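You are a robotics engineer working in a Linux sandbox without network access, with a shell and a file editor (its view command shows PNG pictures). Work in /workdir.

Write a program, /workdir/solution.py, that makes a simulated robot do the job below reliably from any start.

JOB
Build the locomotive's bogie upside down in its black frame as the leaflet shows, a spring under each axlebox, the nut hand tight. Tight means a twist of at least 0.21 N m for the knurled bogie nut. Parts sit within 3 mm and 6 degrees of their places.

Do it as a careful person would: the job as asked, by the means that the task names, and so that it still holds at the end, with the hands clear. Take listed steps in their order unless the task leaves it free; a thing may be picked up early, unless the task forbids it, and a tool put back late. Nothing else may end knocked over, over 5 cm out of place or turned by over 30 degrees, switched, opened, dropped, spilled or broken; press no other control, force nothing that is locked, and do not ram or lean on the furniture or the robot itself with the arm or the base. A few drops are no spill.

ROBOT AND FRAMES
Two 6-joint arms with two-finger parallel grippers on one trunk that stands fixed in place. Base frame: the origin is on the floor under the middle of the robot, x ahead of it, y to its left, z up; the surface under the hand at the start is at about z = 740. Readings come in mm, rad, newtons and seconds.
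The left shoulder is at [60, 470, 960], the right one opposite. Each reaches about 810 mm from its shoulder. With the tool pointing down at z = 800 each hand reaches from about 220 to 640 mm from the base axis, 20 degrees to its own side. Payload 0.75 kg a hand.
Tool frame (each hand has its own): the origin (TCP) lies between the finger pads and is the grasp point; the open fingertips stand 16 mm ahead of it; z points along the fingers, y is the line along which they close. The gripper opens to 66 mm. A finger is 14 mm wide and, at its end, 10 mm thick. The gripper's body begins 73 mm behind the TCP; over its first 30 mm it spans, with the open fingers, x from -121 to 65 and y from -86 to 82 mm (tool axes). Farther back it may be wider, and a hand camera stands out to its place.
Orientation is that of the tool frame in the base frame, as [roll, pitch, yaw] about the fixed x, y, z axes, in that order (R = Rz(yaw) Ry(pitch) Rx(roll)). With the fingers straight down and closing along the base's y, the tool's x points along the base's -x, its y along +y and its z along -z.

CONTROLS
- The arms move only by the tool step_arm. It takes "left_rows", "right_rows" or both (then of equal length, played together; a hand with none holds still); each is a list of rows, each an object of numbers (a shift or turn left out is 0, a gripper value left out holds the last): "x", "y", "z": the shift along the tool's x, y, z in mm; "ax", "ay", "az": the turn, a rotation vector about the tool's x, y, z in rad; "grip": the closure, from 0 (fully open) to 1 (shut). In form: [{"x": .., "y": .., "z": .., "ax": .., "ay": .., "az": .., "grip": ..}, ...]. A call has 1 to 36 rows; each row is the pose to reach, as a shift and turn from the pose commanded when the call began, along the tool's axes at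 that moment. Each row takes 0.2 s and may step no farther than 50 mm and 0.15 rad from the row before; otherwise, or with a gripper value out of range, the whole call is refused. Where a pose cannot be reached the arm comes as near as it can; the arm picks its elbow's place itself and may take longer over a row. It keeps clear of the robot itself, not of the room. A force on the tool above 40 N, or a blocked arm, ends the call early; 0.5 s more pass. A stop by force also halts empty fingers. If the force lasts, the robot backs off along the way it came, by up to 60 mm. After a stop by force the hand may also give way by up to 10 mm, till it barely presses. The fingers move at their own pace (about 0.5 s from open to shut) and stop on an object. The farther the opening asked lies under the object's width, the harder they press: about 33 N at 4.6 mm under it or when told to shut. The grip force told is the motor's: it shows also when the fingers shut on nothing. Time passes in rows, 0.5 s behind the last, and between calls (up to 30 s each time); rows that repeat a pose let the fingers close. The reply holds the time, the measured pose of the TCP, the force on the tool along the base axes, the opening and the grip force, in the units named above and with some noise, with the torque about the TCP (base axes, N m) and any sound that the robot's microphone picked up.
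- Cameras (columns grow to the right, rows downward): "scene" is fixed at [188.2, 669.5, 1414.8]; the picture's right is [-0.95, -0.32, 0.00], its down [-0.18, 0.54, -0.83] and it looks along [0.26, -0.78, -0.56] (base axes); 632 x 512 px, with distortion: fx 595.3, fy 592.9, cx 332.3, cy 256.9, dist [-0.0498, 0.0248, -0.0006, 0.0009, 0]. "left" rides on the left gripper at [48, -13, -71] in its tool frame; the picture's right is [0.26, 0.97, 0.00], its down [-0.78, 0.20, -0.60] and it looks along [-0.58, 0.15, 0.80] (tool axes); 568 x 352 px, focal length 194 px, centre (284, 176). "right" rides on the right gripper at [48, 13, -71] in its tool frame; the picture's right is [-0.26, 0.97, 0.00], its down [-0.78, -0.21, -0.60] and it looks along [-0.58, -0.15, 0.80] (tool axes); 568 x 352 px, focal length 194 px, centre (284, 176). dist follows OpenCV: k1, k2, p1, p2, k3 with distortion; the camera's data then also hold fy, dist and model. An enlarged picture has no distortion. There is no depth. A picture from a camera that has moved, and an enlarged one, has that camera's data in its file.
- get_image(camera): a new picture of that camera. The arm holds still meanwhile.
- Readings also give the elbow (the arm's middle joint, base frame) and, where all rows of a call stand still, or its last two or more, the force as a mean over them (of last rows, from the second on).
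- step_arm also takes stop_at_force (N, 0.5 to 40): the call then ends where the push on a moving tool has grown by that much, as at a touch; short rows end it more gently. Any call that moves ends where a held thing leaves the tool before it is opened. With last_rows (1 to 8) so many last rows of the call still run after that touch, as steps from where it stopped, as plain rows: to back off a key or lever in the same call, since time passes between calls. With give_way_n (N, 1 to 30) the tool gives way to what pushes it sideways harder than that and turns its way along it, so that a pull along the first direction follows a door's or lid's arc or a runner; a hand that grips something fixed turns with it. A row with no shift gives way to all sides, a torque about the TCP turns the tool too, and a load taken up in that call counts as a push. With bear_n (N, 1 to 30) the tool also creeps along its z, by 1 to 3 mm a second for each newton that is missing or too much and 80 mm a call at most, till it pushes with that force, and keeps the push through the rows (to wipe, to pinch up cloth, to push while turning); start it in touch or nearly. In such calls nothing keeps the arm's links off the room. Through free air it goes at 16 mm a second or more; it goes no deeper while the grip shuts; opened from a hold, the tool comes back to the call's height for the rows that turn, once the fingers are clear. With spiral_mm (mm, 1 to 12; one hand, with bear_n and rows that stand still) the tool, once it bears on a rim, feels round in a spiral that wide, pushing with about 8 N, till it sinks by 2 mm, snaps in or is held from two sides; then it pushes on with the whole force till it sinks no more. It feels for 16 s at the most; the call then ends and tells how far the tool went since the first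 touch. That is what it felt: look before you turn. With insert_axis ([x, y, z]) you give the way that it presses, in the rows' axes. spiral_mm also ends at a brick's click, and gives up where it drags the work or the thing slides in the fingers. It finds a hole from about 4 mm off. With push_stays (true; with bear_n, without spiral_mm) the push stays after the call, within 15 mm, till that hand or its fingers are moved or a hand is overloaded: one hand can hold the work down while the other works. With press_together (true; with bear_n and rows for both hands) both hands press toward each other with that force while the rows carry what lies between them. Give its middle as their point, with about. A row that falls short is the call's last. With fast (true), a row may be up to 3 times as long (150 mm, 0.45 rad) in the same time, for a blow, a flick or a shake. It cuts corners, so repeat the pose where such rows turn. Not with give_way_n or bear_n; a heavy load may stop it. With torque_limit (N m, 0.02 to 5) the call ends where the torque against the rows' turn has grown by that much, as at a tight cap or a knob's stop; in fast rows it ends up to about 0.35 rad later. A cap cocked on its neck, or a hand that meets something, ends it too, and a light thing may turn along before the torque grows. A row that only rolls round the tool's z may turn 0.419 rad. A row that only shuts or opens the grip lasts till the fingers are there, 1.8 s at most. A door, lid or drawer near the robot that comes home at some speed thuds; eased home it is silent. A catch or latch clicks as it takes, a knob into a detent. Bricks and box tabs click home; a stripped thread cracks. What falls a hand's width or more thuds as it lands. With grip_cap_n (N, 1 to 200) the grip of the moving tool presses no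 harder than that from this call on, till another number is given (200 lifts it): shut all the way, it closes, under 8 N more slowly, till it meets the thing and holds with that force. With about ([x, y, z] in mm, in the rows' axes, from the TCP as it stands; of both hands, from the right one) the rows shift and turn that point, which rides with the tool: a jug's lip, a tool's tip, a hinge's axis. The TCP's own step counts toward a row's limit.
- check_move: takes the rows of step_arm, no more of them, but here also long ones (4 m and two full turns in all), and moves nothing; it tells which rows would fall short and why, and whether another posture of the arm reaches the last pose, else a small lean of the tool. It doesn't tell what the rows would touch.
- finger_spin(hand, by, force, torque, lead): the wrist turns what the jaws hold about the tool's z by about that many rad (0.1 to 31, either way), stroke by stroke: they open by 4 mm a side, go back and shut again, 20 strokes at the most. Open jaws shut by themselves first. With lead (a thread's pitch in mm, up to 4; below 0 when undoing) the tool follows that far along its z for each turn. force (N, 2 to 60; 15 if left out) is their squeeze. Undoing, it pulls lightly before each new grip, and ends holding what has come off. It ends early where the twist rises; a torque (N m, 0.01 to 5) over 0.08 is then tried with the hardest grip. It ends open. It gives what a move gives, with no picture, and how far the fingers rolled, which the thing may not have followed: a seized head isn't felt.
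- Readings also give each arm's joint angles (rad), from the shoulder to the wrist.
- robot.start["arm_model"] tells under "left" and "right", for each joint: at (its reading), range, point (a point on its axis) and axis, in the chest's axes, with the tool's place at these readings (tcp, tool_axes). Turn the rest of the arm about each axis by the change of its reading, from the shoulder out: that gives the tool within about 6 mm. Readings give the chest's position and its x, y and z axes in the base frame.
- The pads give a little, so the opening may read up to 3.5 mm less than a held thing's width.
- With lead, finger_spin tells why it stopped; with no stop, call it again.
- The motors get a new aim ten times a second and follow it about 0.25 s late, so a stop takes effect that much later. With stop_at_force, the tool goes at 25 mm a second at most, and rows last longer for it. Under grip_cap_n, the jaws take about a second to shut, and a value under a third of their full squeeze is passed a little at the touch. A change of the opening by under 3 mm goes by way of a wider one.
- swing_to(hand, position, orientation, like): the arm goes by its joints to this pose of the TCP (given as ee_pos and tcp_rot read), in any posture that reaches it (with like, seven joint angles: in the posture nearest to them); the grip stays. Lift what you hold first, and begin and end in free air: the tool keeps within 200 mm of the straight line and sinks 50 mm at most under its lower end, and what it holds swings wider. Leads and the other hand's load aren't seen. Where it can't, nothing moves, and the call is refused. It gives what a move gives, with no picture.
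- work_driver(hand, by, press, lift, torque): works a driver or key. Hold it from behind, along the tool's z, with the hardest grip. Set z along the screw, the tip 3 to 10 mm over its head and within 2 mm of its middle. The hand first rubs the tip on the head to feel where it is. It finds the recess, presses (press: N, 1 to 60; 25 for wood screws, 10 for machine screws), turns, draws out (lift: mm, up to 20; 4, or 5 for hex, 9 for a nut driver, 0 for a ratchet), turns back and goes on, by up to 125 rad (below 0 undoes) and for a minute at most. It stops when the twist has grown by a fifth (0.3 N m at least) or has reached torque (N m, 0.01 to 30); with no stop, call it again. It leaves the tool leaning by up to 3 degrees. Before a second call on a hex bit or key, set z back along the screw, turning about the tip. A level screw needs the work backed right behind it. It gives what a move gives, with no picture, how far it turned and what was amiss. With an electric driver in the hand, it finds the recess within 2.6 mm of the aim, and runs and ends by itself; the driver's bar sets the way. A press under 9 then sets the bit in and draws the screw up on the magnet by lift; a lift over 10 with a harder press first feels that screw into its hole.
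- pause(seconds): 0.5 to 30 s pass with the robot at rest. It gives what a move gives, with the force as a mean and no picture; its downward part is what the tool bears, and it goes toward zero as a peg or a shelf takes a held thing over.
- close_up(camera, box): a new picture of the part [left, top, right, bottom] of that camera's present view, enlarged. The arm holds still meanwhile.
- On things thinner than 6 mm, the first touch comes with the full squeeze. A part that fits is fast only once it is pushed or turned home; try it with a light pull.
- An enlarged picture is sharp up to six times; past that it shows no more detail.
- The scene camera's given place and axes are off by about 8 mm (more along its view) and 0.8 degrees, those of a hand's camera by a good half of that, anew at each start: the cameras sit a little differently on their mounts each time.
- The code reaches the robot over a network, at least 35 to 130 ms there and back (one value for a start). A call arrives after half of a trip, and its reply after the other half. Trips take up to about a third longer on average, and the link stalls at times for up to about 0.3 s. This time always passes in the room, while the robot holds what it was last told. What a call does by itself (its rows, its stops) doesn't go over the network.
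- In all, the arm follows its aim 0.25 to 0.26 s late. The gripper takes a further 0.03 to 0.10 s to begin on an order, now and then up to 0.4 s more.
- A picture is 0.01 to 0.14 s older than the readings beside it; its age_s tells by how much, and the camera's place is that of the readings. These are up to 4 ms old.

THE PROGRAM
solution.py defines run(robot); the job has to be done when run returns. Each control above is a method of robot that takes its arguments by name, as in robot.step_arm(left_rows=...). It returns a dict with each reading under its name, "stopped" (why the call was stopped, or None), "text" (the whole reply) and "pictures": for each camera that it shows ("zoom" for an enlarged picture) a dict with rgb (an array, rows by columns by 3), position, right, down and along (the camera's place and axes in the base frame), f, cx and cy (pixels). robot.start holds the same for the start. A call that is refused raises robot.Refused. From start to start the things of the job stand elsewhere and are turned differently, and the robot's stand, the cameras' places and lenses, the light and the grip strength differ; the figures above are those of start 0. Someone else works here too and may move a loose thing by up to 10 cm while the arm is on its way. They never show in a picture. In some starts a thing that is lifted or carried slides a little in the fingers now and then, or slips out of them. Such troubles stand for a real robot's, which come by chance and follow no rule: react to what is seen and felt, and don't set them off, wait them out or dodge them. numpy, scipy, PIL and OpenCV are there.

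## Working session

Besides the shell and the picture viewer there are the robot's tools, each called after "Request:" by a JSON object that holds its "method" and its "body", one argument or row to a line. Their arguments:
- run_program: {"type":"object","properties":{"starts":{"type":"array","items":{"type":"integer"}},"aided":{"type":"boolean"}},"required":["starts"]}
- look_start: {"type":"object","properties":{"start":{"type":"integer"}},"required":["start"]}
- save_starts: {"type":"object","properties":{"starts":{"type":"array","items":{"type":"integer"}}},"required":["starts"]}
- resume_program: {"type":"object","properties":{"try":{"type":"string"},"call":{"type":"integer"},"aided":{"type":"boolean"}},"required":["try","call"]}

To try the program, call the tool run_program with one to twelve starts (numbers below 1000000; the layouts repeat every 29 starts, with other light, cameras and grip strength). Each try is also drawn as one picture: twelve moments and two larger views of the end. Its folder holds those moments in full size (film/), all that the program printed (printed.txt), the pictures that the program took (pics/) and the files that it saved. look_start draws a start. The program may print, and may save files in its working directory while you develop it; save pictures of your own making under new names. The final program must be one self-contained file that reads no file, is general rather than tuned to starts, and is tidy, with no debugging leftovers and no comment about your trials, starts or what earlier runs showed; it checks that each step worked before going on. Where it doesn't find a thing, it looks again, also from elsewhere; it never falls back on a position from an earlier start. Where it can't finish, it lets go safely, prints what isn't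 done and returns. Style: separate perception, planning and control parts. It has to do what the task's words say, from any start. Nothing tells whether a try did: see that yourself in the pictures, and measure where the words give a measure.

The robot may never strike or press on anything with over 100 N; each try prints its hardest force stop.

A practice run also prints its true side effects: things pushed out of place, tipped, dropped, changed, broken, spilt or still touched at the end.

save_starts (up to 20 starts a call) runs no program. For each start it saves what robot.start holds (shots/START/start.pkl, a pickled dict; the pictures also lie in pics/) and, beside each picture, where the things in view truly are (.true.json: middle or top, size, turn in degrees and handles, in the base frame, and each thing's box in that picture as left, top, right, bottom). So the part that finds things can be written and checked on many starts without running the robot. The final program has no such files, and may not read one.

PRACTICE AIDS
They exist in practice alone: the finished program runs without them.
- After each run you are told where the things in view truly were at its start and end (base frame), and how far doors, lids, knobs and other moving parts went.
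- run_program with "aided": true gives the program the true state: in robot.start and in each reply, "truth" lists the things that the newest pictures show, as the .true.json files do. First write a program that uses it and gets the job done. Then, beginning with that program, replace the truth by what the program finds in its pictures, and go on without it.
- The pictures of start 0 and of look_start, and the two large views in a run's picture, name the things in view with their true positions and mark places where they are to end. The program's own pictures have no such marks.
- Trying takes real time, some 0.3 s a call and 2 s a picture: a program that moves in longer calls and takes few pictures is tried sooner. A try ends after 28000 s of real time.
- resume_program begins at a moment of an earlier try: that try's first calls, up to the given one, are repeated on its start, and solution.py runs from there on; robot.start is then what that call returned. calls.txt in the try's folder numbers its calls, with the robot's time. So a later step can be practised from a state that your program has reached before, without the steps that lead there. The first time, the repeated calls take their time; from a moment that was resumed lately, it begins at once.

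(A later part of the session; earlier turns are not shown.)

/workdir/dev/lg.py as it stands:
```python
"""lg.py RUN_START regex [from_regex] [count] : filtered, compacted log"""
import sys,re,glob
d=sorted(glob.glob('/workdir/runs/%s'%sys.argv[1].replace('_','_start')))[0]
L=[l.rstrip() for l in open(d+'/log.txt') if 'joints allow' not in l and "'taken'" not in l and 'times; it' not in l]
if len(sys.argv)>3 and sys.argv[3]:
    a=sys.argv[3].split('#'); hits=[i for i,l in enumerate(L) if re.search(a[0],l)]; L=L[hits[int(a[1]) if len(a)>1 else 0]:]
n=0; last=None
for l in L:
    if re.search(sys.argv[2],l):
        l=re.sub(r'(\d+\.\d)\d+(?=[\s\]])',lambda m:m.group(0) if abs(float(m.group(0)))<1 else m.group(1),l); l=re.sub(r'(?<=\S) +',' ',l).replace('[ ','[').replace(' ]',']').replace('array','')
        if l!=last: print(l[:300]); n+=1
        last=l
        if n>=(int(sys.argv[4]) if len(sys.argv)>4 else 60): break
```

Request:
{"method": "run_program", "body": {
  "starts": [91,97,98,99,100,101,102,103,104,105,106]
}}

```text
start 91: the program ran to its end; ended at 1395 s after 822 calls; force stops 0; side effects: none; picture: runs/068_start91/film.png
truly, at the start (base frame, mm): bogie frame middle [405.0, -324.0, 779.0], turned -48.0 degrees; bogie spring middle [524.0, 31.0, 757.0], turned -3.0 degrees; bronze axlebox middle [392.0, 154.0, 761.0], turned -180.0 degrees; bogie spring middle [477.0, -148.0, 746.0], turned -174.0 degrees; bronze axlebox middle [580.0, 215.0, 758.0], turned -167.0 degrees; bogie spring middle [594.0, 134.0, 747.0], turned -140.0 degrees; bronze axlebox middle [293.0, 90.0, 757.0], turned -176.0 degrees; bogie spring middle [537.0, -115.0, 757.0], turned 84.0 degrees; bronze axlebox middle [414.0, -144.0, 758.0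], turned 87.0 degrees; wheel set middle [477.0, 268.0, 779.0], turned 94.0 degrees; wheel set middle [435.0, 113.0, 789.0], turned -90.0 degrees; keep plate middle [475.0, -50.0, 764.0], turned 0.0 degrees; thick washer middle [337.0, -45.0, 760.0], turned -90.0 degrees; knurled bogie nut middle [334.0, -171.0, 749.0], turned -26.0 degrees; bogie parts board middle [437.0, 45.0, 766.0], turned -90.0 degrees; whistle disc middle [459.0, 343.0, 758.0], turned -90.0 degrees
truly, at the end (base frame, mm): bogie frame middle [405.0, -325.0, 779.0], turned -48.0 degrees; bronze axlebox middle [423.0, -389.0, 779.0], turned 132.0 degrees; bronze axlebox middle [467.0, -349.0, 779.0], turned -48.0 degrees; bronze axlebox middle [387.0, -260.0, 779.0], turned -48.0 degrees; bronze axlebox middle [343.0, -300.0, 779.0], turned -48.0 degrees; wheel set middle [444.0, -369.0, 784.0], turned -48.0 degrees; wheel set middle [364.0, -280.0, 784.0], turned 132.0 degrees; keep plate middle [405.0, -324.0, 796.0], turned -48.0 degrees; thick washer middle [405.0, -325.0, 802.0], turned -108.0 degrees; knurled bogie nut middle [405.0, -325.0, 813.0], turned -48.0 degrees; valve bonnet middle [463.0, 465.0, 768.0], turned -90.0 degrees; copper washer middle [463.0, 400.0, 759.0], turned -90.0 degrees; green t-shirt middle [457.0, -609.0, 773.0]; whistle bell middle [533.0, 415.0, 773.0], turned -90.0 degrees; whistle disc middle [459.0, 343.0, 758.0], turned -90.0 degrees; spacer sleeve middle [533.0, 480.0, 771.0], turned -90.0 degrees
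The bogie is built and its nut is tight.

start 97: the program ran to its end; ended at 1260 s after 798 calls; force stops 0; side effects: none; picture: runs/068_start97/film.png
truly, at the start (base frame, mm): bogie frame middle [523.0, -347.0, 779.0], turned -12.0 degrees; bogie spring middle [514.0, 219.0, 757.0], turned 65.0 degrees; bronze axlebox middle [467.0, -126.0, 761.0], turned -25.0 degrees; bogie spring middle [379.0, 62.0, 757.0], turned -115.0 degrees; bogie spring middle [326.0, 95.0, 747.0], turned 71.0 degrees; bronze axlebox middle [477.0, -175.0, 751.0], turned 144.0 degrees; bogie spring middle [413.0, -165.0, 747.0], turned -15.0 degrees; bronze axlebox middle [349.0, -168.0, 751.0], turned 1.0 degrees; wheel set middle [598.0, 220.0, 783.0], turned 90.0 degrees; wheel set middle [545.0, 64.0, 791.0], turned -90.0 degrees; keep plate middle [525.0, -50.0, 764.0], turned 0.0 degrees; thick washer middle [387.0, -45.0, 760.0], turned -90.0 degrees; knurled bogie nut middle [342.0, -104.0, 752.0], turned 3.0 degrees; bogie parts board middle [487.0, 45.0, 766.0], turned -90.0 degrees; whistle disc middle [509.0, 343.0, 758.0], turned -90.0 degrees; whistle bowl middle [577.0, 345.0, 799.0], turned -90.0 degrees
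truly, at the end (base frame, mm): bogie frame middle [522.0, -347.0, 779.0], turned -12.0 degrees; bronze axlebox middle [574.0, -389.0, 779.0], turned -12.0 degrees; bogie spring middle [470.0, -305.0, 761.0], turned 172.0 degrees; bronze axlebox middle [587.0, -330.0, 779.0], turned 168.0 degrees; bogie spring middle [574.0, -389.0, 761.0], turned 14.0 degrees; bronze axlebox middle [469.0, -305.0, 779.0], turned 169.0 degrees; bronze axlebox middle [457.0, -364.0, 779.0], turned -11.0 degrees; wheel set middle [581.0, -359.0, 784.0], turned 168.0 degrees; wheel set middle [464.0, -335.0, 784.0], turned 169.0 degrees; keep plate middle [522.0, -348.0, 796.0], turned 168.0 degrees; thick washer middle [522.0, -347.0, 802.0], turned -103.0 degrees; knurled bogie nut middle [522.0, -347.0, 813.0], turned 30.0 degrees; valve bonnet middle [513.0, 465.0, 768.0], turned -90.0 degrees; pivot pin middle [510.0, 530.0, 761.0], turned -90.0 degrees; copper washer middle [513.0, 400.0, 759.0], turned -90.0 degrees; green t-shirt middle [507.0, -609.0, 773.0]
The bogie is built and its nut is tight.

start 98: the program ran to its end; ended at 1237 s after 780 calls; force stops 0; side effects: none; picture: runs/068_start98/film.png
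truly, at the start (base frame, mm): bogie frame middle [499.0, -284.0, 779.0], turned -64.0 degrees; bogie spring middle [451.0, 18.0, 757.0], turned -113.0 degrees; bronze axlebox middle [429.0, 121.0, 761.0], turned -167.0 degrees; bogie spring middle [334.0, 264.0, 747.0], turned 124.0 degrees; bronze axlebox middle [320.0, -148.0, 751.0], turned 134.0 degrees; bogie spring middle [344.0, -110.0, 746.0], turned -90.0 degrees; bronze axlebox middle [331.0, 11.0, 751.0], turned 116.0 degrees; bogie spring middle [374.0, 40.0, 757.0], turned -100.0 degrees; bronze axlebox middle [494.0, 240.0, 756.0], turned 108.0 degrees; wheel set middle [545.0, 169.0, 791.0], turned -90.0 degrees; wheel set middle [545.0, 64.0, 791.0], turned -90.0 degrees; keep plate middle [525.0, -50.0, 764.0], turned 0.0 degrees; thick washer middle [387.0, -45.0, 760.0], turned -90.0 degrees; knurled bogie nut middle [356.0, -233.0, 749.0], turned -120.0 degrees; bogie parts board middle [487.0, 45.0, 766.0], turned -90.0 degrees; whistle disc middle [509.0, 343.0, 758.0], turned -90.0 degrees
truly, at the end (base frame, mm): bogie frame middle [499.0, -284.0, 779.0], turned -64.0 degrees; bronze axlebox middle [498.0, -351.0, 779.0], turned 116.0 degrees; bogie spring middle [552.0, -324.0, 761.0], turned -106.0 degrees; bronze axlebox middle [446.0, -243.0, 779.0], turned 116.0 degrees; bogie spring middle [446.0, -243.0, 761.0], turned 85.0 degrees; bronze axlebox middle [500.0, -217.0, 779.0], turned 116.0 degrees; bronze axlebox middle [552.0, -324.0, 779.0], turned -64.0 degrees; wheel set middle [524.0, -337.0, 784.0], turned -64.0 degrees; wheel set middle [472.0, -230.0, 784.0], turned -64.0 degrees; keep plate middle [499.0, -284.0, 796.0], turned -64.0 degrees; thick washer middle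 [499.0, -284.0, 802.0], turned -110.0 degrees; knurled bogie nut middle [499.0, -284.0, 813.0], turned -161.0 degrees; valve bonnet middle [513.0, 465.0, 768.0], turned -90.0 degrees; pivot pin middle [510.0, 530.0, 761.0], turned -90.0 degrees; copper washer middle [513.0, 400.0, 759.0], turned -90.0 degrees; green t-shirt middle [507.0, -609.0, 773.0]
The bogie is built and its nut is tight.

start 99: the program ran to its end; ended at 1408 s after 855 calls; force stops 0; side effects: none; picture: runs/068_start99/film.png
truly, at the start (base frame, mm): bogie frame middle [425.0, -239.0, 779.0], turned 25.0 degrees; bogie spring middle [268.0, 105.0, 747.0], turned -71.0 degrees; bronze axlebox middle [451.0, 201.0, 761.0], turned -10.0 degrees; bogie spring middle [380.0, 71.0, 757.0], turned 169.0 degrees; bronze axlebox middle [588.0, 16.0, 751.0], turned -98.0 degrees; bogie spring middle [362.0, -126.0, 757.0], turned -61.0 degrees; bronze axlebox middle [405.0, -128.0, 761.0], turned -17.0 degrees; bogie spring middle [579.0, -110.0, 746.0], turned 90.0 degrees; bronze axlebox middle [318.0, 138.0, 761.0], turned 171.0 degrees; wheel set middle [641.0, 319.0, 779.0], turned -118.0 degrees; wheel set middle [495.0, 65.0, 791.0], turned -90.0 degrees; keep plate middle [475.0, -50.0, 764.0], turned 0.0 degrees; thick washer middle [337.0, -45.0, 760.0], turned -90.0 degrees; knurled bogie nut middle [491.0, -151.0, 754.0], turned -180.0 degrees; bogie parts board middle [437.0, 45.0, 766.0], turned -90.0 degrees; whistle disc middle [459.0, 343.0, 758.0], turned -90.0 degrees
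truly, at the end (base frame, mm): bogie frame middle [424.0, -240.0, 779.0], turned 25.0 degrees; bronze axlebox middle [357.0, -239.0, 779.0], turned -155.0 degrees; bogie spring middle [490.0, -242.0, 761.0], turned 59.0 degrees; bronze axlebox middle [382.0, -293.0, 779.0], turned 25.0 degrees; bronze axlebox middle [465.0, -188.0, 779.0], turned 25.0 degrees; bogie spring middle [356.0, -239.0, 761.0], turned 10.0 degrees; bronze axlebox middle [490.0, -242.0, 779.0], turned 25.0 degrees; wheel set middle [369.0, -266.0, 784.0], turned 25.0 degrees; wheel set middle [478.0, -215.0, 784.0], turned 25.0 degrees; keep plate middle [423.0, -240.0, 796.0], turned -155.0 degrees; thick washer middle [423.0, -240.0, 802.0], turned -125.0 degrees; knurled bogie nut middle [424.0, -240.0, 813.0], turned -99.0 degrees; valve bonnet middle [463.0, 465.0, 768.0], turned -90.0 degrees; pivot pin middle [460.0, 530.0, 761.0], turned -90.0 degrees; copper washer middle [463.0, 400.0, 759.0], turned -90.0 degrees; green t-shirt middle [457.0, -609.0, 773.0]
The bogie is built and its nut is tight.

start 100: the program ran to its end; ended at 1788 s after 1029 calls; force stops 0; side effects: bg wheels0 on the floor; picture: runs/068_start100/film.png
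truly, at the start (base frame, mm): bogie frame middle [560.0, -378.0, 779.0], turned 38.0 degrees; bogie spring middle [439.0, 254.0, 747.0], turned 140.0 degrees; bronze axlebox middle [546.0, 127.0, 761.0], turned 119.0 degrees; bogie spring middle [529.0, -117.0, 757.0], turned 96.0 degrees; bronze axlebox middle [473.0, 47.0, 761.0], turned 63.0 degrees; bogie spring middle [518.0, 90.0, 757.0], turned -5.0 degrees; bronze axlebox middle [443.0, 133.0, 757.0], turned -15.0 degrees; bogie spring middle [684.0, -247.0, 747.0], turned -29.0 degrees; bronze axlebox middle [486.0, -162.0, 751.0], turned -140.0 degrees; wheel set middle [661.0, 237.0, 783.0], turned 67.0 degrees; wheel set middle [645.0, 64.0, 791.0], turned -90.0 degrees; keep plate middle [625.0, -50.0, 764.0], turned 0.0 degrees; thick washer middle [487.0, -45.0, 760.0], turned -90.0 degrees; knurled bogie nut middle [441.0, -115.0, 750.0], turned 166.0 degrees; pivot pin middle [610.0, 530.0, 761.0], turned -90.0 degrees; valve bonnet middle [613.0, 465.0, 768.0], turned -90.0 degrees
truly, at the end (base frame, mm): bogie frame middle [559.0, -378.0, 779.0], turned 37.0 degrees; bronze axlebox middle [529.0, -438.0, 779.0], turned 37.0 degrees; bronze axlebox middle [624.0, -365.0, 779.0], turned 37.0 degrees; bogie spring middle [492.0, -390.0, 761.0], turned 59.0 degrees; bronze axlebox middle [493.0, -390.0, 779.0], turned 37.0 degrees; bogie spring middle [625.0, -365.0, 761.0], turned -22.0 degrees; bronze axlebox middle [588.0, -318.0, 779.0], turned -143.0 degrees; wheel set middle [606.0, -341.0, 784.0], turned 37.0 degrees; keep plate middle [627.0, -51.0, 764.0], turned 3.0 degrees; thick washer middle [488.0, -46.0, 760.0], turned -91.0 degrees; knurled bogie nut middle [442.0, -115.0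, 750.0], turned 165.0 degrees; valve bonnet middle [613.0, 465.0, 768.0], turned -90.0 degrees; pivot pin middle [610.0, 530.0, 761.0], turned -90.0 degrees; copper washer middle [613.0, 400.0, 759.0], turned -90.0 degrees; green t-shirt middle [607.0, -609.0, 773.0]; whistle disc middle [609.0, 343.0, 758.0], turned -90.0 degrees
Not done: the wheel set could not be fitted. Still to be fitted: wheel set, keep plate, washer, nut

start 101: the program ran to its end; ended at 1764 s after 960 calls; force stops 1, the hardest at 40 N; side effects: none; picture: runs/068_start101/film.png
truly, at the start (base frame, mm): bogie frame middle [417.0, -207.0, 779.0], turned 8.0 degrees; bogie spring middle [631.0, 85.0, 746.0], turned 87.0 degrees; bronze axlebox middle [389.0, 210.0, 761.0], turned 83.0 degrees; bogie spring middle [344.0, 137.0, 746.0], turned -90.0 degrees; bronze axlebox middle [569.0, -189.0, 751.0], turned 171.0 degrees; bogie spring middle [389.0, 112.0, 757.0], turned -86.0 degrees; bronze axlebox middle [334.0, -25.0, 751.0], turned -15.0 degrees; bogie spring middle [562.0, 232.0, 747.0], turned 103.0 degrees; bronze axlebox middle [336.0, 236.0, 751.0], turned -81.0 degrees; wheel set middle [545.0, 169.0, 791.0], turned -90.0 degrees; wheel set middle [545.0, 64.0, 791.0], turned -90.0 degrees; keep plate middle [525.0, -50.0, 764.0], turned 0.0 degrees; thick washer middle [387.0, -45.0, 760.0], turned -90.0 degrees; knurled bogie nut middle [327.0, 66.0, 749.0], turned -65.0 degrees; bogie parts board middle [487.0, 45.0, 766.0], turned -90.0 degrees; valve bonnet middle [513.0, 465.0, 768.0], turned -90.0 degrees
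truly, at the end (base frame, mm): bogie frame middle [417.0, -206.0, 779.0], turned 8.0 degrees; bogie spring middle [362.0, -245.0, 761.0], turned -19.0 degrees; bronze axlebox middle [362.0, -244.0, 779.0], turned -172.0 degrees; bronze axlebox middle [354.0, -185.0, 779.0], turned -172.0 degrees; bronze axlebox middle [473.0, -168.0, 779.0], turned 8.0 degrees; bronze axlebox middle [481.0, -228.0, 779.0], turned -172.0 degrees; wheel set middle [358.0, -216.0, 784.0], turned 8.0 degrees; wheel set middle [476.0, -198.0, 784.0], turned 8.0 degrees; keep plate middle [417.0, -207.0, 796.0], turned -172.0 degrees; thick washer middle [418.0, -207.0, 802.0], turned -95.0 degrees; knurled bogie nut middle [417.0, -206.0, 813.0], turned -30.0 degrees; valve bonnet middle [513.0, 465.0, 768.0], turned -90.0 degrees; pivot pin middle [510.0, 530.0, 761.0], turned -90.0 degrees; copper washer middle [513.0, 400.0, 759.0], turned -90.0 degrees; green t-shirt middle [507.0, -609.0, 773.0]; whistle disc middle [509.0, 343.0, 758.0], turned -90.0 degrees
The bogie is built and its nut is tight.

start 102: the program ran to its end; ended at 1409 s after 864 calls; force stops 0; side effects: none; picture: runs/068_start102/film.png
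truly, at the start (base frame, mm): bogie frame middle [520.0, -229.0, 779.0], turned 179.0 degrees; bogie spring middle [539.0, 207.0, 757.0], turned 3.0 degrees; bronze axlebox middle [477.0, -118.0, 761.0], turned -88.0 degrees; bogie spring middle [476.0, 121.0, 757.0], turned 37.0 degrees; bronze axlebox middle [366.0, 1.0, 751.0], turned -94.0 degrees; bogie spring middle [460.0, 246.0, 747.0], turned -31.0 degrees; bronze axlebox middle [564.0, -143.0, 758.0], turned -109.0 degrees; bogie spring middle [651.0, -181.0, 747.0], turned -38.0 degrees; bronze axlebox middle [379.0, 82.0, 749.0], turned 68.0 degrees; wheel set middle [636.0, 195.0, 783.0], turned -178.0 degrees; wheel set middle [595.0, 64.0, 791.0], turned -90.0 degrees; keep plate middle [575.0, -50.0, 764.0], turned 0.0 degrees; thick washer middle [437.0, -45.0, 760.0], turned -90.0 degrees; knurled bogie nut middle [379.0, -89.0, 754.0], turned 83.0 degrees; bogie parts board middle [537.0, 45.0, 766.0], turned -90.0 degrees; whistle disc middle [559.0, 343.0, 758.0], turned -90.0 degrees
truly, at the end (base frame, mm): bogie frame middle [520.0, -229.0, 779.0], turned 178.0 degrees; bronze axlebox middle [580.0, -201.0, 779.0], turned 178.0 degrees; bronze axlebox middle [461.0, -197.0, 779.0], turned -2.0 degrees; bronze axlebox middle [459.0, -257.0, 779.0], turned 178.0 degrees; wheel set middle [460.0, -228.0, 784.0], turned 178.0 degrees; wheel set middle [579.0, -232.0, 784.0], turned 178.0 degrees; keep plate middle [520.0, -229.0, 796.0], turned -2.0 degrees; thick washer middle [520.0, -229.0, 802.0], turned -92.0 degrees; knurled bogie nut middle [520.0, -229.0, 813.0], turned 42.0 degrees; valve bonnet middle [563.0, 465.0, 768.0], turned -90.0 degrees; pivot pin middle [560.0, 530.0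, 761.0], turned -90.0 degrees; green t-shirt middle [557.0, -609.0, 773.0]; copper washer middle [563.0, 400.0, 759.0], turned -90.0 degrees; whistle disc middle [559.0, 343.0, 758.0], turned -90.0 degrees; whistle parts board middle [599.0, 515.0, 753.0], turned -90.0 degrees; whistle bell middle [633.0, 415.0, 773.0], turned -90.0 degrees
The bogie is built and its nut is tight.

start 103: the program ran to its end; ended at 1434 s after 855 calls; force stops 0; side effects: none; picture: runs/068_start103/film.png
truly, at the start (base frame, mm): bogie frame middle [493.0, -302.0, 779.0], turned 41.0 degrees; bogie spring middle [453.0, 184.0, 757.0], turned 117.0 degrees; bronze axlebox middle [406.0, 234.0, 757.0], turned 89.0 degrees; bogie spring middle [448.0, 74.0, 757.0], turned -10.0 degrees; bronze axlebox middle [493.0, 91.0, 761.0], turned -58.0 degrees; bogie spring middle [542.0, -143.0, 746.0], turned -1.0 degrees; bronze axlebox middle [319.0, 200.0, 751.0], turned 2.0 degrees; bogie spring middle [354.0, -168.0, 747.0], turned 174.0 degrees; bronze axlebox middle [330.0, -97.0, 751.0], turned -180.0 degrees; wheel set middle [626.0, 248.0, 779.0], turned -125.0 degrees; wheel set middle [591.0, 73.0, 789.0], turned -17.0 degrees; keep plate middle [525.0, -50.0, 764.0], turned 0.0 degrees; thick washer middle [387.0, -45.0, 760.0], turned -90.0 degrees; knurled bogie nut middle [323.0, 127.0, 749.0], turned -164.0 degrees; bogie parts board middle [487.0, 45.0, 766.0], turned -90.0 degrees
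truly, at the end (base frame, mm): bogie frame middle [492.0, -303.0, 779.0], turned 41.0 degrees; bogie spring middle [465.0, -364.0, 761.0], turned 23.0 degrees; bronze axlebox middle [466.0, -364.0, 779.0], turned -139.0 degrees; bogie spring middle [427.0, -319.0, 761.0], turned -91.0 degrees; bronze axlebox middle [556.0, -286.0, 779.0], turned -139.0 degrees; bronze axlebox middle [427.0, -319.0, 779.0], turned -139.0 degrees; bogie spring middle [518.0, -241.0, 761.0], turned 170.0 degrees; bronze axlebox middle [517.0, -241.0, 779.0], turned -139.0 degrees; wheel set middle [445.0, -341.0, 784.0], turned -139.0 degrees; wheel set middle [536.0, -263.0, 784.0], turned -139.0 degrees; keep plate middle [492.0, -302.0, 796.0], turned 41.0 degrees; thick washer middle [491.0, -303.0, 802.0], turned -110.0 degrees; knurled bogie nut middle [492.0, -303.0, 813.0], turned 126.0 degrees; valve bonnet middle [513.0, 465.0, 768.0], turned -90.0 degrees; pivot pin middle [510.0, 530.0, 761.0], turned -90.0 degrees; copper washer middle [513.0, 400.0, 759.0], turned -90.0 degrees
The bogie is built and its nut is tight.

start 104: the program ran to its end; ended at 1314 s after 844 calls; force stops 0; side effects: none; picture: runs/068_start104/film.png
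truly, at the start (base frame, mm): bogie frame middle [357.0, -394.0, 779.0], turned 66.0 degrees; bogie spring middle [589.0, 142.0, 747.0], turned -140.0 degrees; bronze axlebox middle [431.0, 207.0, 751.0], turned 95.0 degrees; bogie spring middle [350.0, -226.0, 747.0], turned -7.0 degrees; bronze axlebox middle [275.0, -26.0, 749.0], turned 70.0 degrees; bogie spring middle [322.0, 194.0, 746.0], turned 0.0 degrees; bronze axlebox middle [387.0, 103.0, 761.0], turned -2.0 degrees; bogie spring middle [537.0, -243.0, 747.0], turned 13.0 degrees; bronze axlebox middle [482.0, -208.0, 749.0], turned -32.0 degrees; wheel set middle [495.0, 119.0, 791.0], turned -90.0 degrees; wheel set middle [495.0, 14.0, 791.0], turned -90.0 degrees; keep plate middle [475.0, -100.0, 764.0], turned 0.0 degrees; thick washer middle [337.0, -95.0, 760.0], turned -90.0 degrees; knurled bogie nut middle [404.0, 42.0, 759.0], turned -126.0 degrees; bogie parts board middle [437.0, -5.0, 766.0], turned -90.0 degrees; whistle disc middle [459.0, 293.0, 758.0], turned -90.0 degrees
truly, at the end (base frame, mm): bogie frame middle [356.0, -395.0, 779.0], turned 66.0 degrees; bronze axlebox middle [359.0, -462.0, 779.0], turned 66.0 degrees; bogie spring middle [352.0, -328.0, 761.0], turned 14.0 degrees; bronze axlebox middle [407.0, -352.0, 779.0], turned 67.0 degrees; bogie spring middle [305.0, -437.0, 761.0], turned -39.0 degrees; bronze axlebox middle [305.0, -438.0, 779.0], turned -114.0 degrees; bronze axlebox middle [352.0, -328.0, 779.0], turned 67.0 degrees; wheel set middle [379.0, -340.0, 784.0], turned -113.0 degrees; wheel set middle [332.0, -450.0, 784.0], turned 66.0 degrees; keep plate middle [356.0, -395.0, 796.0], turned -113.0 degrees; thick washer middle [356.0, -394.0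, 802.0], turned -76.0 degrees; knurled bogie nut middle [356.0, -395.0, 813.0], turned 166.0 degrees; pivot pin middle [460.0, 480.0, 761.0], turned -90.0 degrees; valve bonnet middle [463.0, 415.0, 768.0], turned -90.0 degrees; copper washer middle [463.0, 350.0, 759.0], turned -90.0 degrees; whistle parts board middle [499.0, 465.0, 753.0], turned -90.0 degrees
The bogie is built and its nut is tight.

start 105: the program ran to its end; ended at 1285 s after 831 calls; force stops 0; side effects: none; picture: runs/068_start105/film.png
truly, at the start (base frame, mm): bogie frame middle [534.0, -332.0, 779.0], turned 93.0 degrees; bogie spring middle [332.0, -103.0, 747.0], turned 12.0 degrees; bronze axlebox middle [513.0, 251.0, 751.0], turned -150.0 degrees; bogie spring middle [344.0, 80.0, 747.0], turned 140.0 degrees; bronze axlebox middle [325.0, 159.0, 751.0], turned 144.0 degrees; bogie spring middle [387.0, 205.0, 757.0], turned -11.0 degrees; bronze axlebox middle [468.0, -148.0, 756.0], turned 106.0 degrees; bogie spring middle [315.0, -3.0, 747.0], turned 33.0 degrees; bronze axlebox middle [375.0, -125.0, 761.0], turned -19.0 degrees; wheel set middle [642.0, 186.0, 784.0], turned -63.0 degrees; wheel set middle [497.0, 76.0, 789.0], turned 157.0 degrees; keep plate middle [525.0, -50.0, 764.0], turned 0.0 degrees; thick washer middle [387.0, -45.0, 760.0], turned -90.0 degrees; knurled bogie nut middle [587.0, -129.0, 759.0], turned -66.0 degrees; bogie parts board middle [487.0, 45.0, 766.0], turned -90.0 degrees; whistle disc middle [509.0, 343.0, 758.0], turned -90.0 degrees
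truly, at the end (base frame, mm): bogie frame middle [533.0, -332.0, 779.0], turned 93.0 degrees; bogie spring middle [506.0, -394.0, 761.0], turned 23.0 degrees; bronze axlebox middle [507.0, -394.0, 779.0], turned 93.0 degrees; bogie spring middle [566.0, -391.0, 761.0], turned 39.0 degrees; bronze axlebox middle [560.0, -271.0, 779.0], turned -87.0 degrees; bronze axlebox middle [500.0, -274.0, 779.0], turned 93.0 degrees; wheel set middle [535.0, -392.0, 784.0], turned 93.0 degrees; wheel set middle [531.0, -273.0, 784.0], turned 93.0 degrees; keep plate middle [534.0, -332.0, 796.0], turned -86.0 degrees; thick washer middle [533.0, -333.0, 802.0], turned -145.0 degrees; knurled bogie nut middle [533.0, -332.0, 813.0], turned -126.0 degrees; valve bonnet middle [513.0, 465.0, 768.0], turned -90.0 degrees; pivot pin middle [510.0, 530.0, 761.0], turned -90.0 degrees; copper washer middle [513.0, 400.0, 759.0], turned -90.0 degrees; green t-shirt middle [507.0, -609.0, 773.0]; whistle disc middle [509.0, 343.0, 758.0], turned -90.0 degrees
The bogie is built and its nut is tight.

start 106: the program ran to its end; ended at 1258 s after 778 calls; force stops 0; side effects: none; picture: runs/068_start106/film.png
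truly, at the start (base frame, mm): bogie frame middle [395.0, -199.0, 779.0], turned -179.0 degrees; bogie spring middle [330.0, 240.0, 747.0], turned 25.0 degrees; bronze axlebox middle [282.0, -83.0, 749.0], turned -158.0 degrees; bogie spring middle [581.0, 111.0, 747.0], turned -119.0 degrees; bronze axlebox middle [271.0, 121.0, 751.0], turned 159.0 degrees; bogie spring middle [530.0, -190.0, 747.0], turned 85.0 degrees; bronze axlebox middle [518.0, -245.0, 751.0], turned -65.0 degrees; bogie spring middle [363.0, -142.0, 747.0], turned -179.0 degrees; bronze axlebox middle [284.0, -50.0, 751.0], turned -17.0 degrees; wheel set middle [520.0, 262.0, 779.0], turned 79.0 degrees; wheel set middle [495.0, 64.0, 791.0], turned -90.0 degrees; keep plate middle [475.0, -50.0, 764.0], turned 0.0 degrees; thick washer middle [337.0, -45.0, 760.0], turned -90.0 degrees; knurled bogie nut middle [323.0, 42.0, 759.0], turned 48.0 degrees; bogie parts board middle [437.0, 45.0, 766.0], turned -90.0 degrees; whistle disc middle [459.0, 343.0, 758.0], turned -90.0 degrees
truly, at the end (base frame, mm): bogie frame middle [395.0, -199.0, 779.0], turned -179.0 degrees; bogie spring middle [335.0, -170.0, 761.0], turned 53.0 degrees; bronze axlebox middle [334.0, -170.0, 779.0], turned 1.0 degrees; bronze axlebox middle [335.0, -230.0, 779.0], turned -179.0 degrees; bronze axlebox middle [455.0, -228.0, 779.0], turned 1.0 degrees; bronze axlebox middle [454.0, -168.0, 779.0], turned 1.0 degrees; wheel set middle [335.0, -201.0, 784.0], turned 1.0 degrees; wheel set middle [455.0, -199.0, 784.0], turned 1.0 degrees; keep plate middle [395.0, -199.0, 796.0], turned 1.0 degrees; thick washer middle [395.0, -199.0, 802.0], turned -106.0 degrees; knurled bogie nut middle [395.0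, -199.0, 813.0], turned 15.0 degrees; valve bonnet middle [463.0, 465.0, 768.0], turned -90.0 degrees; pivot pin middle [460.0, 530.0, 761.0], turned -90.0 degrees; copper washer middle [463.0, 400.0, 759.0], turned -90.0 degrees; green t-shirt middle [457.0, -609.0, 773.0]; whistle disc middle [459.0, 343.0, 758.0], turned -90.0 degrees
The bogie is built and its nut is tight.
```

```bash
cd /workdir; for n in 91 97 98 99 100 101 102 103 104 105 106; do echo "== $n"; python3 dev/lg.py 068_$n 'TROUBLE|rows.*STOP|LOST|UNSEATED|DEAD' | cut -c1-200 | head -14; done
```

```text
== 91
      rows 448 left 23 STOP [557.7 194.7 861.8] 0.3
TROUBLE the axlebox has left the fingers
LOST axlebox [557.6 195.1 853.3]
      rows 802 right 21 STOP [406.0 -320.9 823.0] 26.2
      rows 810 right 36 STOP [405.5 -321.2 821.8] 26.3
      rows 816 right 21 STOP [406.0 -321.3 821.3] 26.3
== 97
      rows 772 right 21 STOP [524.1 -348.2 823.0] 26.6
      rows 791 right 21 STOP [524.1 -347.7 822.6] 26.5
== 98
      rows 761 right 21 STOP [499.4 -282.8 823.7] 26.3
      rows 767 right 36 STOP [499.6 -283.5 823.1] 26.5
      rows 773 right 21 STOP [499.7 -283.1 823.2] 26.6
== 99
LOST spring [365.8 -9.3 757.0]
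      rows 837 right 21 STOP [430.7 -240.5 824.2] 26.8
      rows 849 right 21 STOP [431.9 -240.8 824.1] 26.4
== 100
      rows 520 left 32 STOP [500.5 16.8 882.4] 0.1
TROUBLE the wheel set has left the fingers
LOST wheel set [502.3 15.9 874.3]
DEAD END wheel set
== 101
      rows 715 left 22 STOP [715.0 221.8 909.3] 12.4
      rows 935 right 21 STOP [421.4 -206.6 822.5] 26.6
      rows 941 right 36 STOP [423.7 -206.9 822.9] 26.4
      rows 954 right 21 STOP [423.5 -206.7 822.3] 26.3
== 102
LOST spring [430.5 -14.1 757.]
      rows 846 right 21 STOP [522.3 -231.3 822.8] 26.8
      rows 851 right 36 STOP [521.1 -230.3 823.1] 26.6
      rows 857 right 21 STOP [523.8 -231.3 823.4] 26.6
== 103
      rows 837 right 21 STOP [486.9 -299.2 824.1] 26.7
      rows 849 right 21 STOP [487.7 -300.8 824.8] 26.4
== 104
      rows 824 right 21 STOP [356.5 -393.1 824.3] 26.4
      rows 829 right 36 STOP [356.3 -394.0 824.7] 26.3
      rows 838 right 21 STOP [356.4 -394.0 824.3] 26.6
== 105
      rows 809 right 21 STOP [537.8 -326.2 823.2] 26.5
      rows 819 right 36 STOP [539.1 -325.3 822.6] 26.4
      rows 824 right 21 STOP [538.7 -325.6 823.2] 26.3
== 106
      rows 762 right 21 STOP [393.6 -202.4 823.3] 26.6
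      rows 767 right 36 STOP [394.1 -202. 823.] 26.4
      rows 772 right 21 STOP [394.3 -202.2 823.2] 26.4
```

View /workdir/runs/068_start100/film.png

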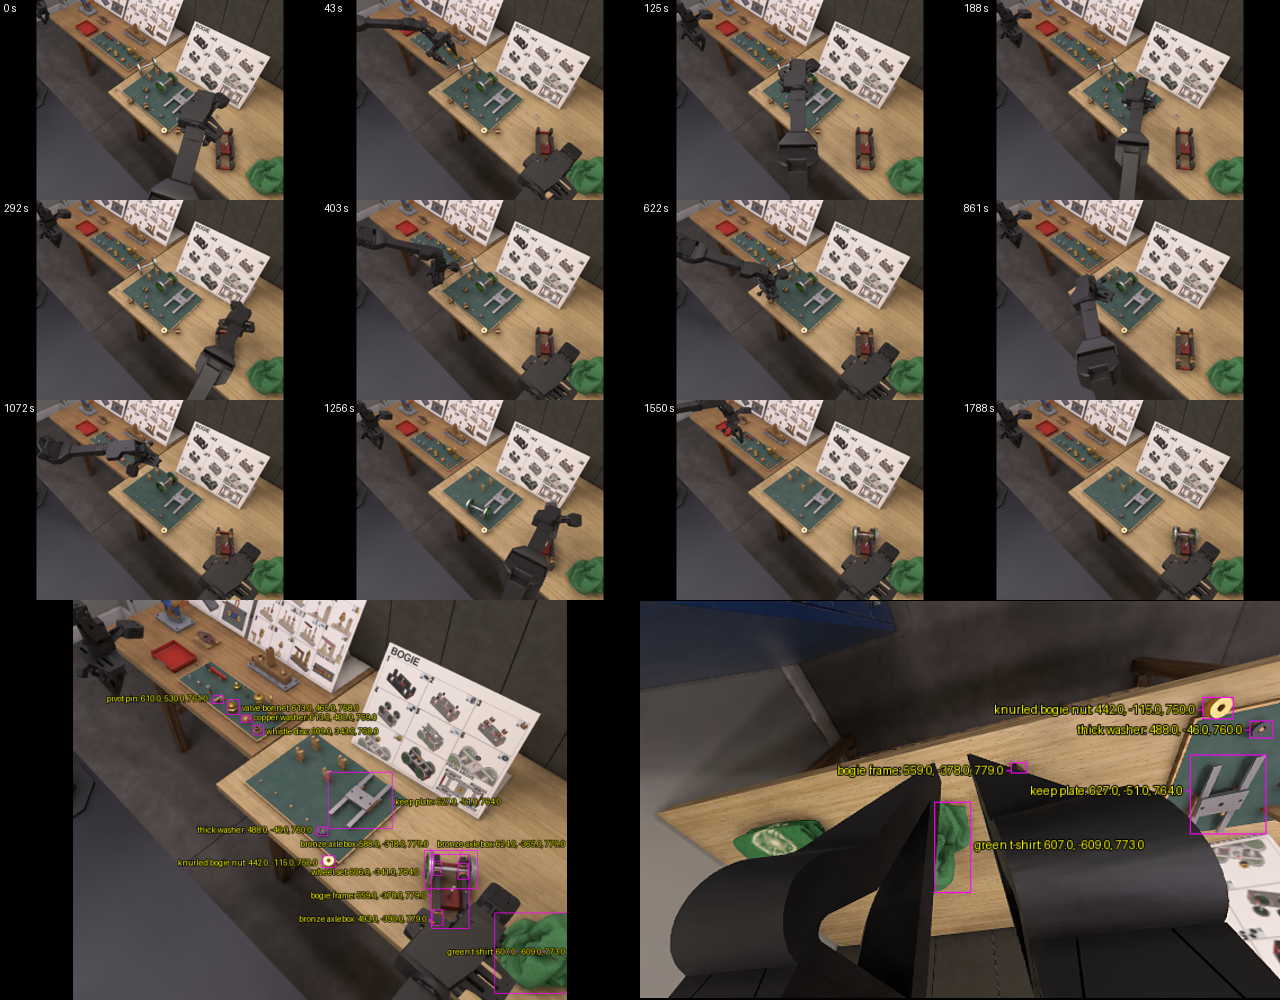

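```bash
cd /workdir; python3 dev/lg.py 068_100 '.' 'rows 520' 110 | cut -c1-190; grep -n "" runs/068_start100/log.txt | grep -n "rows 520" 
```

```text
      rows 520 left 32 STOP [500.5 16.8 882.4] 0.1
TROUBLE the wheel set has left the fingers
      rows 521 left 2 [501.1 19.2 882.0] 0.1
  !! 522 step_arm None {'heard': 'thud'}
      rows 522 left 2 [501.0 19.2 881.9] 8.0
      rows 523 left 5 [495.1 16.9 927.9] 8.0
LOST wheel set [502.3 15.9 874.3]
      rows 524 left 23 [319.6 473.2 1014.5] 8.0
      rows 525 right 36 [412.6 -8.4 955.4] 45.0
      rows 526 right 1 [412.7 -8.3 955.4] 45.0
      rows 527 right 2 [412.6 -8.5 955.5] 14.2
    view 129 f 194
    view 130 f 451
      rows 530 right 10 [510.7 -84.6 958.7] 14.2
    view 131 f 194
    view 132 f 450
      rows 533 right 33 [320.9 -469.6 1018.2] 14.2
      rows 534 left 36 [447.5 146.2 1000.7] 8.0
    view 133 f 194
    view 134 f 467
      rows 537 left 36 [321.0 472.1 1014.7] 8.0
      rows 538 right 22 [333.0 -10.2 992.8] 14.2
    view 135 f 194
    view 136 f 465
      rows 541 right 13 [502.2 -170.2 994.6] 14.2
    view 137 f 194
    view 138 f 497
      rows 544 right 15 [478.2 -348.2 965.6] 14.2
      rows 545 right 2 [478.1 -348.2 965.6] 14.2
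    view 139 f 194
  frame 0.79 1009 [0.32 0.74 0.71 0.36 -0.34 -0.12] z 741.44
    view 140 f 400
      rows 548 right 15 [532.5 -463.0 961.3] 14.2
      rows 549 right 2 [532.7 -463.0 961.4] 14.2
    view 141 f 194
  frame 0.78 1400 [0.43 -0.07 -0.43 -0.08 0.4 0.05] z 741.01
    view 142 f 440
      rows 552 right 12 [525.6 -406.5 979.2] 14.2
      rows 553 right 2 [525.6 -406.5 979.3] 14.2
    view 143 f 194
  frame 0.78 1164 [0.03 0.65 0.24 -0.02 -0.16 -0.12] z 741.25
    view 144 f 409
  ASTRAY wheel set [140, 142, 144] 0.09 [-103.3 -87. 109.3] 15.91
      rows 556 right 21 [411.1 -18.6 999.9] 14.2
    view 145 f 194
    view 146 f 458
      rows 559 right 11 [492.0 -24.1 984.8] 14.2
    view 147 f 194
    view 148 f 454
      rows 562 right 14 [538.6 -21.4 926.1] 14.2
    view 149 f 194
    view 150 f 524
      rows 565 right 36 [322.2 -470.1 1017.8] 14.2
      rows 566 right 1 [322.1 -470.1 1017.7] 14.2
      rows 567 left 13 [452.5 284.1 993.5] 8.0
    view 151 f 194
    view 152 f 497
      rows 570 left 15 [580.3 284.0 995.0] 8.0
    view 153 f 194
    view 154 f 492
      rows 573 left 20 [317.9 473.0 1013.9] 8.0
      rows 574 right 12 [443.9 -298.9 994.2] 14.2
    view 155 f 194
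    view 156 f 487
      rows 577 right 13 [565.2 -297.6 996.7] 14.2
    view 157 f 194
    view 158 f 494
      rows 580 right 17 [323.8 -472.1 1018.8] 14.2
      rows 581 left 33 [622.7 260.3 985.9] 8.0
    view 159 f 194
    view 160 f 439
      rows 584 left 33 [320.5 473.9 1013.2] 8.0
      rows 585 right 34 [615.0 -221.4 991.0] 14.2
    view 161 f 194
    view 162 f 426
      rows 588 right 17 [575.5 -333.4 976.6] 14.2
      rows 589 right 2 [575.6 -333.4 976.7] 14.2
    view 163 f 194
  frame 0.76 1082 [-0.54 0.58 0.08 0.12 -0.29 0.05] z 741.33
    view 164 f 407
      rows 592 right 21 [476.2 -280.2 937.8] 14.2
      rows 593 right 2 [476.1 -280.2 937.9] 14.2
    view 165 f 194
  frame 0.82 1196 [0.27 -1.0 -0.37 -0.54 -0.26 0.08] z 740.96
    view 166 f 377
      rows 596 right 25 [434. -402.8 941.6] 14.2
      rows 597 right 2 [433.4 -403.4 942.2] 14.2
    view 167 f 194
  frame 0.77 1103 [0.62 -0.39 1.2 0.66 0.26 0.22] z 742.21
    view 168 f 447
  ASTRAY wheel set [164, 166, 168] -0.53 [-100.9 -83.5 101.] 18.82
      rows 600 right 16 [318.5 -475.0 1018.0] 14.2
      rows 601 left 18 [414.0 122.4 984.8] 8.0
    view 169 f 194
    view 170 f 448
      rows 604 left 11 [413.9 115.7 997.2] 8.0
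    view 171 f 194
    view 172 f 478
      rows 607 left 18 [320.3 473.8 1013.2] 8.0
      rows 608 right 18 [410.7 -136.9 977.4] 14.2
    view 173 f 194
    view 174 f 439
      rows 611 right 9 [315.3 -150.2 973.8] 14.2
    view 175 f 194
    view 176 f 431
      rows 614 right 17 [319.3 -468.5 1020.6] 14.2
      rows 615 left 34 [536.1 102.0 991.5] 8.0
    view 177 f 194
    view 178 f 451
      rows 618 left 34 [319.8 470.8 1011.4] 8.0
872:872:      rows 520 left 32 STOP [500.57  16.86 882.41] 0.1
```

```bash
cd /workdir; sed -n 835,872p runs/068_start100/log.txt | cut -c1-200; echo ......; tail -n +872 runs/068_start100/log.txt | grep -vE '^\s+(rows|view) |  frame ' | cut -c1-200 | head -90
```

```text
      rows 499 left 2  [ 318.65  467.5  1024.31] 39.1
      rows 500 right 18  [ 318.53 -472.19 1016.95] 45.0
      rows 501 left 22  [651.87 238.48 859.89] 39.1
    view 128 f 194
  sight 0.68 False [661.01 238.93 781.06] [-1.84  1.55 -2.23] 
  adapt [-1.84  1.55 -2.23 -0.07 -0.17 -0.03] [0.06] 13.27
      rows 503 left 2  [651.96 238.96 860.12] 27.0
      rows 504 left 8  [653.44 241.   794.55] 27.0
      rows 505 left 2  [658.28 239.48 789.65] 27.0
    ease [ 4.26 -2.13 -5.  ] [-0.57 -0.61 -3.58] [-13.4, 5.4, 4.5] 0
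      rows 506 left 2  [658.96 238.91 786.88] 27.0
    ease [-0.57 -0.61 -3.58] [-1.26 -0.04 -0.81] [-5.0, 2.1, 3.9] 0
      rows 507 left 2  [658.69 238.67 786.64] 26.8
    ease [-1.26 -0.04  0.  ] [-0.99  0.21 -0.57] [3.7, -1.6, 4.5] 0
      rows 508 left 2  [658.38 238.41 786.41] 26.9
    ease [-0.99  0.21  0.  ] [-0.67  0.46 -0.34] [5.2, -2.8, 2.8] 0
      rows 509 left 2  [658.57 237.36 788.82] 12.4
  grip 0.34 12.4 13.0 [ 0.86 -1.51  2.75 -0.4  -0.94 -0.66]
      rows 510 left 2  [658.26 237.47 788.99] 12.4
      rows 511 left 2  [658.07 237.53 789.28] 12.4
      rows 512 left 2  [657.03 238.9  792.08] 12.4
    heave [ 1.22 -1.43  6.9 ] [3.2, -0.7, -13.2]
      rows 513 left 2  [660.04 238.04 799.99] 12.4
    heave [-1.78 -0.56 -1.01] [0.4, 0.3, -11.3]
      rows 514 left 18  [686.38 221.3  926.88] 12.4
  hoist [686.38 221.3  926.88] [-0.42  0.88  0.72  0.21  1.01 -0.11] 1.46 [-8.2, 4.0, -8.2]
      rows 515 left 24  [476.39 264.87 930.07] 12.4
  hoist [476.39 264.87 930.07] [-0.42  0.88  0.69 -0.11  2.13 -0.81] -0.09 [-4.1, 2.0, -7.1]
      rows 516 left 9  [ 478.85  261.48 1011.51] 12.4
  hoist [ 478.85  261.48 1011.51] [-0.43  0.72  0.66 -0.11  2.13 -0.82] -0.54 [6.9, -2.9, -8.7]
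      rows 517 left 9  [468.48 265.79 937.11] 12.4
  hoist [468.48 265.79 937.11] [-0.43  0.75  0.9  -0.11  1.97 -0.82] -0.51 [3.0, -1.0, -0.2]
      rows 518 left 9  [ 471.55  265.5  1017.98] 12.4
  hoist [ 471.55  265.5  1017.98] [-0.42  0.59  0.86 -0.11  1.98 -0.81] -1.02 [18.9, -7.6, -3.0]
      rows 519 left 8  [456.35 271.46 941.44] 12.4
  hoist [456.35 271.46 941.44] [-0.43  0.62  1.09 -0.11  1.83 -0.82] -1.05 [1.3, -1.0, -0.7]
  !! 520 step_arm stopped in row 17 (left hand): the held thing left the tool; the commanded  {}
      rows 520 left 32 STOP [500.57  16.86 882.41] 0.1
......
TROUBLE the wheel set has left the fingers
  !! 522 step_arm None {'heard': 'thud'}
LOST wheel set [502.34  15.98 874.38]
  ASTRAY wheel set [140, 142, 144] 0.09 [-103.36  -87.    109.39] 15.91 
  ASTRAY wheel set [164, 166, 168] -0.53 [-100.98  -83.53  101.  ] 18.82 
  ASTRAY wheel set [202, 204, 206] 0.0 [-97.74  89.33  68.12] 20.48 
stock [('keep plate', array([623.56, -48.79, 764.04]), 0.87), ('wheel set', array([645.42,  64.52, 789.72]), 0.62), ('washer', array([484.28, -44.66, 759.99]), 0.88), ('nut', array([ 438.08, -113.76, 
  drag? parts board [15.  0.  0.] 0 15.47
  drag? parts board [12.99  7.5   0.  ] 0 8.63
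  drag? parts board [ 7.5  12.99  0.  ] 0 6.01
  drag? parts board [ 0. 15.  0.] 0 4.72
  drag? parts board [ -0. -15.   0.] 0 9.43
  drag? parts board [25.11 14.5   0.  ] 0 15.83
  drag? parts board [14.5  25.11  0.  ] 0 6.18
  drag? parts board [ 0. 29.  0.] 0 4.28
  drag? parts board [-7.5  12.99  0.  ] 1 4.89
  drag? parts board [-12.99   7.5    0.  ] 1 4.78
  drag? parts board [-15.   0.   0.] 1 4.96
  drag? parts board [-12.99  -7.5    0.  ] 1 5.63
  drag? parts board [ -7.5  -12.99   0.  ] 1 7.15
  drag? parts board [-14.5   25.11   0.  ] 1 4.56
  drag? parts board [-25.11  14.5    0.  ] 1 4.25
  drag? parts board [-29.   0.   0.] 1 4.66
  drag? parts board [-25.11 -14.5    0.  ] 1 5.2
  drag? parts board [-14.5  -25.11   0.  ] 1 7.76
PLAN wheel set left table  [645.42  64.52 789.72] [496. -16. 789.] cost 9.19 lean [41.58 33.23] 13.0 27.0 33.0 [-0. -0.  6.] t 1131.5 cpu 102.9
  sight 0.58 False [645.63  66.78 790.14] [0.21 2.27 0.42] 
  adapt [ 0.21  2.27  0.42 -0.    0.03  0.44] [0.68] 17.86
    ease [ 7.11  1.15 -5.  ] [-0.29  2.8  -9.93] [-6.1, 4.2, 3.2] 1
    ease [-0.29  2.8  -5.  ] [ 1.52 -0.69 -3.11] [-12.0, 6.4, 3.3] 0
    ease [ 1.52 -0.69 -3.11] [-1.16 -0.12 -3.54] [-1.4, 1.2, 5.8] 1
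    ease [-1.16 -0.12 -3.54] [-1.38 -0.23 -3.36] [-9.0, 6.3, 9.0] 2
  grip 3.36 12.3 13.0 [ 3.18  1.38  5.3  -1.34 -2.39  0.72]
    heave [0.05 0.15 2.04] [-1.3, 1.1, -10.9]
    heave [-1.71 -0.26 -2.07] [-2.2, 0.2, -9.0]
  hoist [664.21  63.76 924.73] [-0.53  1.04  0.5  -0.23  0.84 -0.68] 2.2 [-18.6, 11.0, -6.9]
  hoist [481.82 208.85 915.98] [-0.36  1.06  0.46 -0.61  2.15 -0.01] 0.44 [12.0, -3.5, -4.6]
  hoist [491.14 206.28 996.57] [-0.35  0.95  0.34 -0.62  2.17 -0.02] 0.21 [21.8, -7.4, -3.9]
  hoist [487.51 202.53 900.16] [-0.36  1.03  0.55 -0.6   2.03  0.01] 0.46 [18.8, -6.4, -6.9]
  hoist [498.78 198.75 988.13] [-0.35  0.89  0.49 -0.6   2.03 -0.  ] 0.19 [-8.6, 2.6, -9.6]
  hoist [487.66 197.12 889.37] [-0.36  0.96  0.73 -0.6   1.88  0.01] 0.33 [28.0, -10.1, -6.4]
  held 0.46 293 [-2.75  0.14  1.85 -0.15  1.81 -0.26] 
    ease [-0.71 -1.45 -4.5 ] [-0.05 -0.16 -4.2 ] [0.3, -1.4, 0.0] 0
    ease [-0.05 -0.16 -4.2 ] [-0.7   1.38 -1.59] [4.3, -5.0, 3.0] 0
    ease [-0.7   1.38 -1.59] [-0.73  1.27 -1.72] [3.2, -2.6, -1.0] 1
    ease [-0.73  1.27 -1.72] [-0.63  1.27 -1.72] [10.2, -11.5, 0.9] 2
PLAN wheel set right seat  [496.51 -17.51 789.  ] [ 606.23 -341.88  791.  ] cost 2.23 lean [30.84 17.15] 13.0 27.0 33.0 [ 0. -0.  6.] t 1173.5 cpu 106.7
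  sight 0.68 False [491.87 -20.44 787.77] [-4.64 -2.93 -1.23] 
  adapt [-4.64 -2.93 -1.23  0.29  0.08  0.51] [0.19] 16.61
    ease [ 3.06  2.11 -5.  ] [ 0.89 -2.07 -7.43] [-6.7, -7.5, 4.2] 0
    ease [ 0.89 -2.07 -5.  ] [-0.6  -0.47 -2.59] [-7.0, -8.1, 3.3] 0
    ease [-0.6  -0.47 -2.59] [-0.99 -0.38 -0.65] [-4.0, -4.5, 3.7] 0
    ease [-0.99 -0.38  0.  ] [-0.73  0.56  0.18] [-6.4, -7.7, 2.1] 0
    ease [-0.73  0.56  0.  ] [0.07 0.27 0.27] [-3.9, -5.7, 2.1] 0
  grip -0.27 12.1 13.0 [-0.51  0.08 -0.57  0.82 -0.18  0.38]
    heave [0.72 1.11 5.71] [1.3, -0.2, -12.2]
    heave [-1.13  0.03 -0.82] [-0.8, -0.9, -10.9]
  hoist [508.77   3.86 898.03] [ 0.86  0.81  0.93 -0.2   0.88 -0.99] 1.12 [-2.6, -3.0, -10.2]
  hoist [ 565.77 -442.06  965.48] [ 0.34  0.81  0.91 -0.84  1.82  0.4 ] -0.13 [-1.6, -0.8, -6.7]
  hoist [ 563.42 -443.69 1051.81] [ 0.34  0.65  0.87 -0.85  1.82  0.41] -0.6 [4.6, 1.7, -10.5]
  hoist [ 562.95 -449.87  977.83] [ 0.34  0.67  1.1  -0.85  1.66  0.41] -0.6 [2.2, 0.7, -0.1]
  hoist [ 558.98 -451.04 1062.22] [ 0.34  0.51  1.07 -0.85  1.66  0.41] -1.15 [4.1, 1.1, -10.2]
  hoist [ 553.9  -454.68  984.53] [ 0.34  0.53  1.3  -0.85  1.51  0.41] -1.2 [1.9, 0.8, -0.7]
  held 0.65 309 [ 0.8  -0.13  0.2  -0.    0.64 -0.  ] 
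  held 0.64 308 [ 0.   -0.03  0.06  0.    0.02  0.02] 
    ease [ 0.11  0.46 -4.  ] [ 0.32  0.65 -2.58] [-1.4, -0.8, -0.1] 0
    ease [ 0.32  0.65 -2.58] [-0.06  0.52 -0.15] [-0.7, 0.5, 0.1] 0
    ease [-0.06  0.52  0.  ] [0.03 0.54 0.14] [-1.2, -0.7, 1.3] 0
    ease [0.03 0.54 0.  ] [0.14 0.63 0.44] [-1.8, -0.4, 0.6] 0
    ease [0.14 0.63 0.  ] [0.23 0.84 0.74] [-1.5, -1.2, -0.1] 0
    ease [0.23 0.84 0.  ] [0.63 0.44 2.14] [-5.8, -1.9, 0.7] 0
    ease [0.63 0.44 0.  ] [0.73 0.05 2.34] [-7.7, -1.8, -1.4] 0
    ease [0.73 0.05 0.  ] [ 0.64 -0.17  2.25] [-6.2, -2.6, -0.8] 0
    ease [ 0.64 -0.17  0.  ] [ 0.64 -0.17  2.35] [-6.0, -1.9, -1.0] 0
    ease [ 0.64 -0.17  0.  ] [-0.86 -0.82  2.2 ] [1.9, -0.3, -0.4] 0
    ease [-0.86 -0.82 -4.5 ] [-0.24 -0.42 -1.9 ] [-3.2, 0.0, 0.4] 0
    ease [-0.24 -0.42 -1.9 ] [-0.33 -0.43 -1.59] [-7.1, -2.2, 3.4] 1
    ease [-0.33 -0.43 -1.59] [ 0.07 -0.14 -1.38] [-5.7, -0.4, 2.4] 2
    ease [ 0.07 -0.14 -3.38] [-1.23 -0.79 -0.03] [1.2, -0.2, 1.8] 0
  down 8.83
  SEATED wheel set 0.77 514 [-0.88  0.27 -0.49 -0.13 -0.1  -0.01] 
  ASTRAY wheel set [268, 270, 272] 0.24 [ 55.21 -87.8   46.35] 7.25 
stock [('keep plate', array([623.56, -48.79, 764.04]), 0.87), ('washer', array([484.28, -44.66, 759.99]), 0.88), ('nut', array([ 438.08, -113.76,  750.61]), 0.91)] ['wheel set']
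DEAD END wheel set
  ASTRAY wheel set [324, 326, 328] 0.54 [60.21  0.35 42.  ] 6.08 
stock [('keep plate', array([623.56, -48.79, 764.04]), 0.87), ('washer', array([484.28, -44.66, 759.99]), 0.88), ('nut', array([ 438.08, -113.76,  750.61]), 0.91)] ['wheel set']
DEAD END wheel set
  ASTRAY wheel set [380, 382, 384] 0.18 [ 78.69 -42.37  95.2 ] 21.86 
stock [('keep plate', array([623.56, -48.79, 764.04]), 0.87), ('washer', array([484.28, -44.66, 759.99]), 0.88), ('nut', array([ 438.08, -113.76,  750.61]), 0.91)] ['wheel set']
DEAD END wheel set
```

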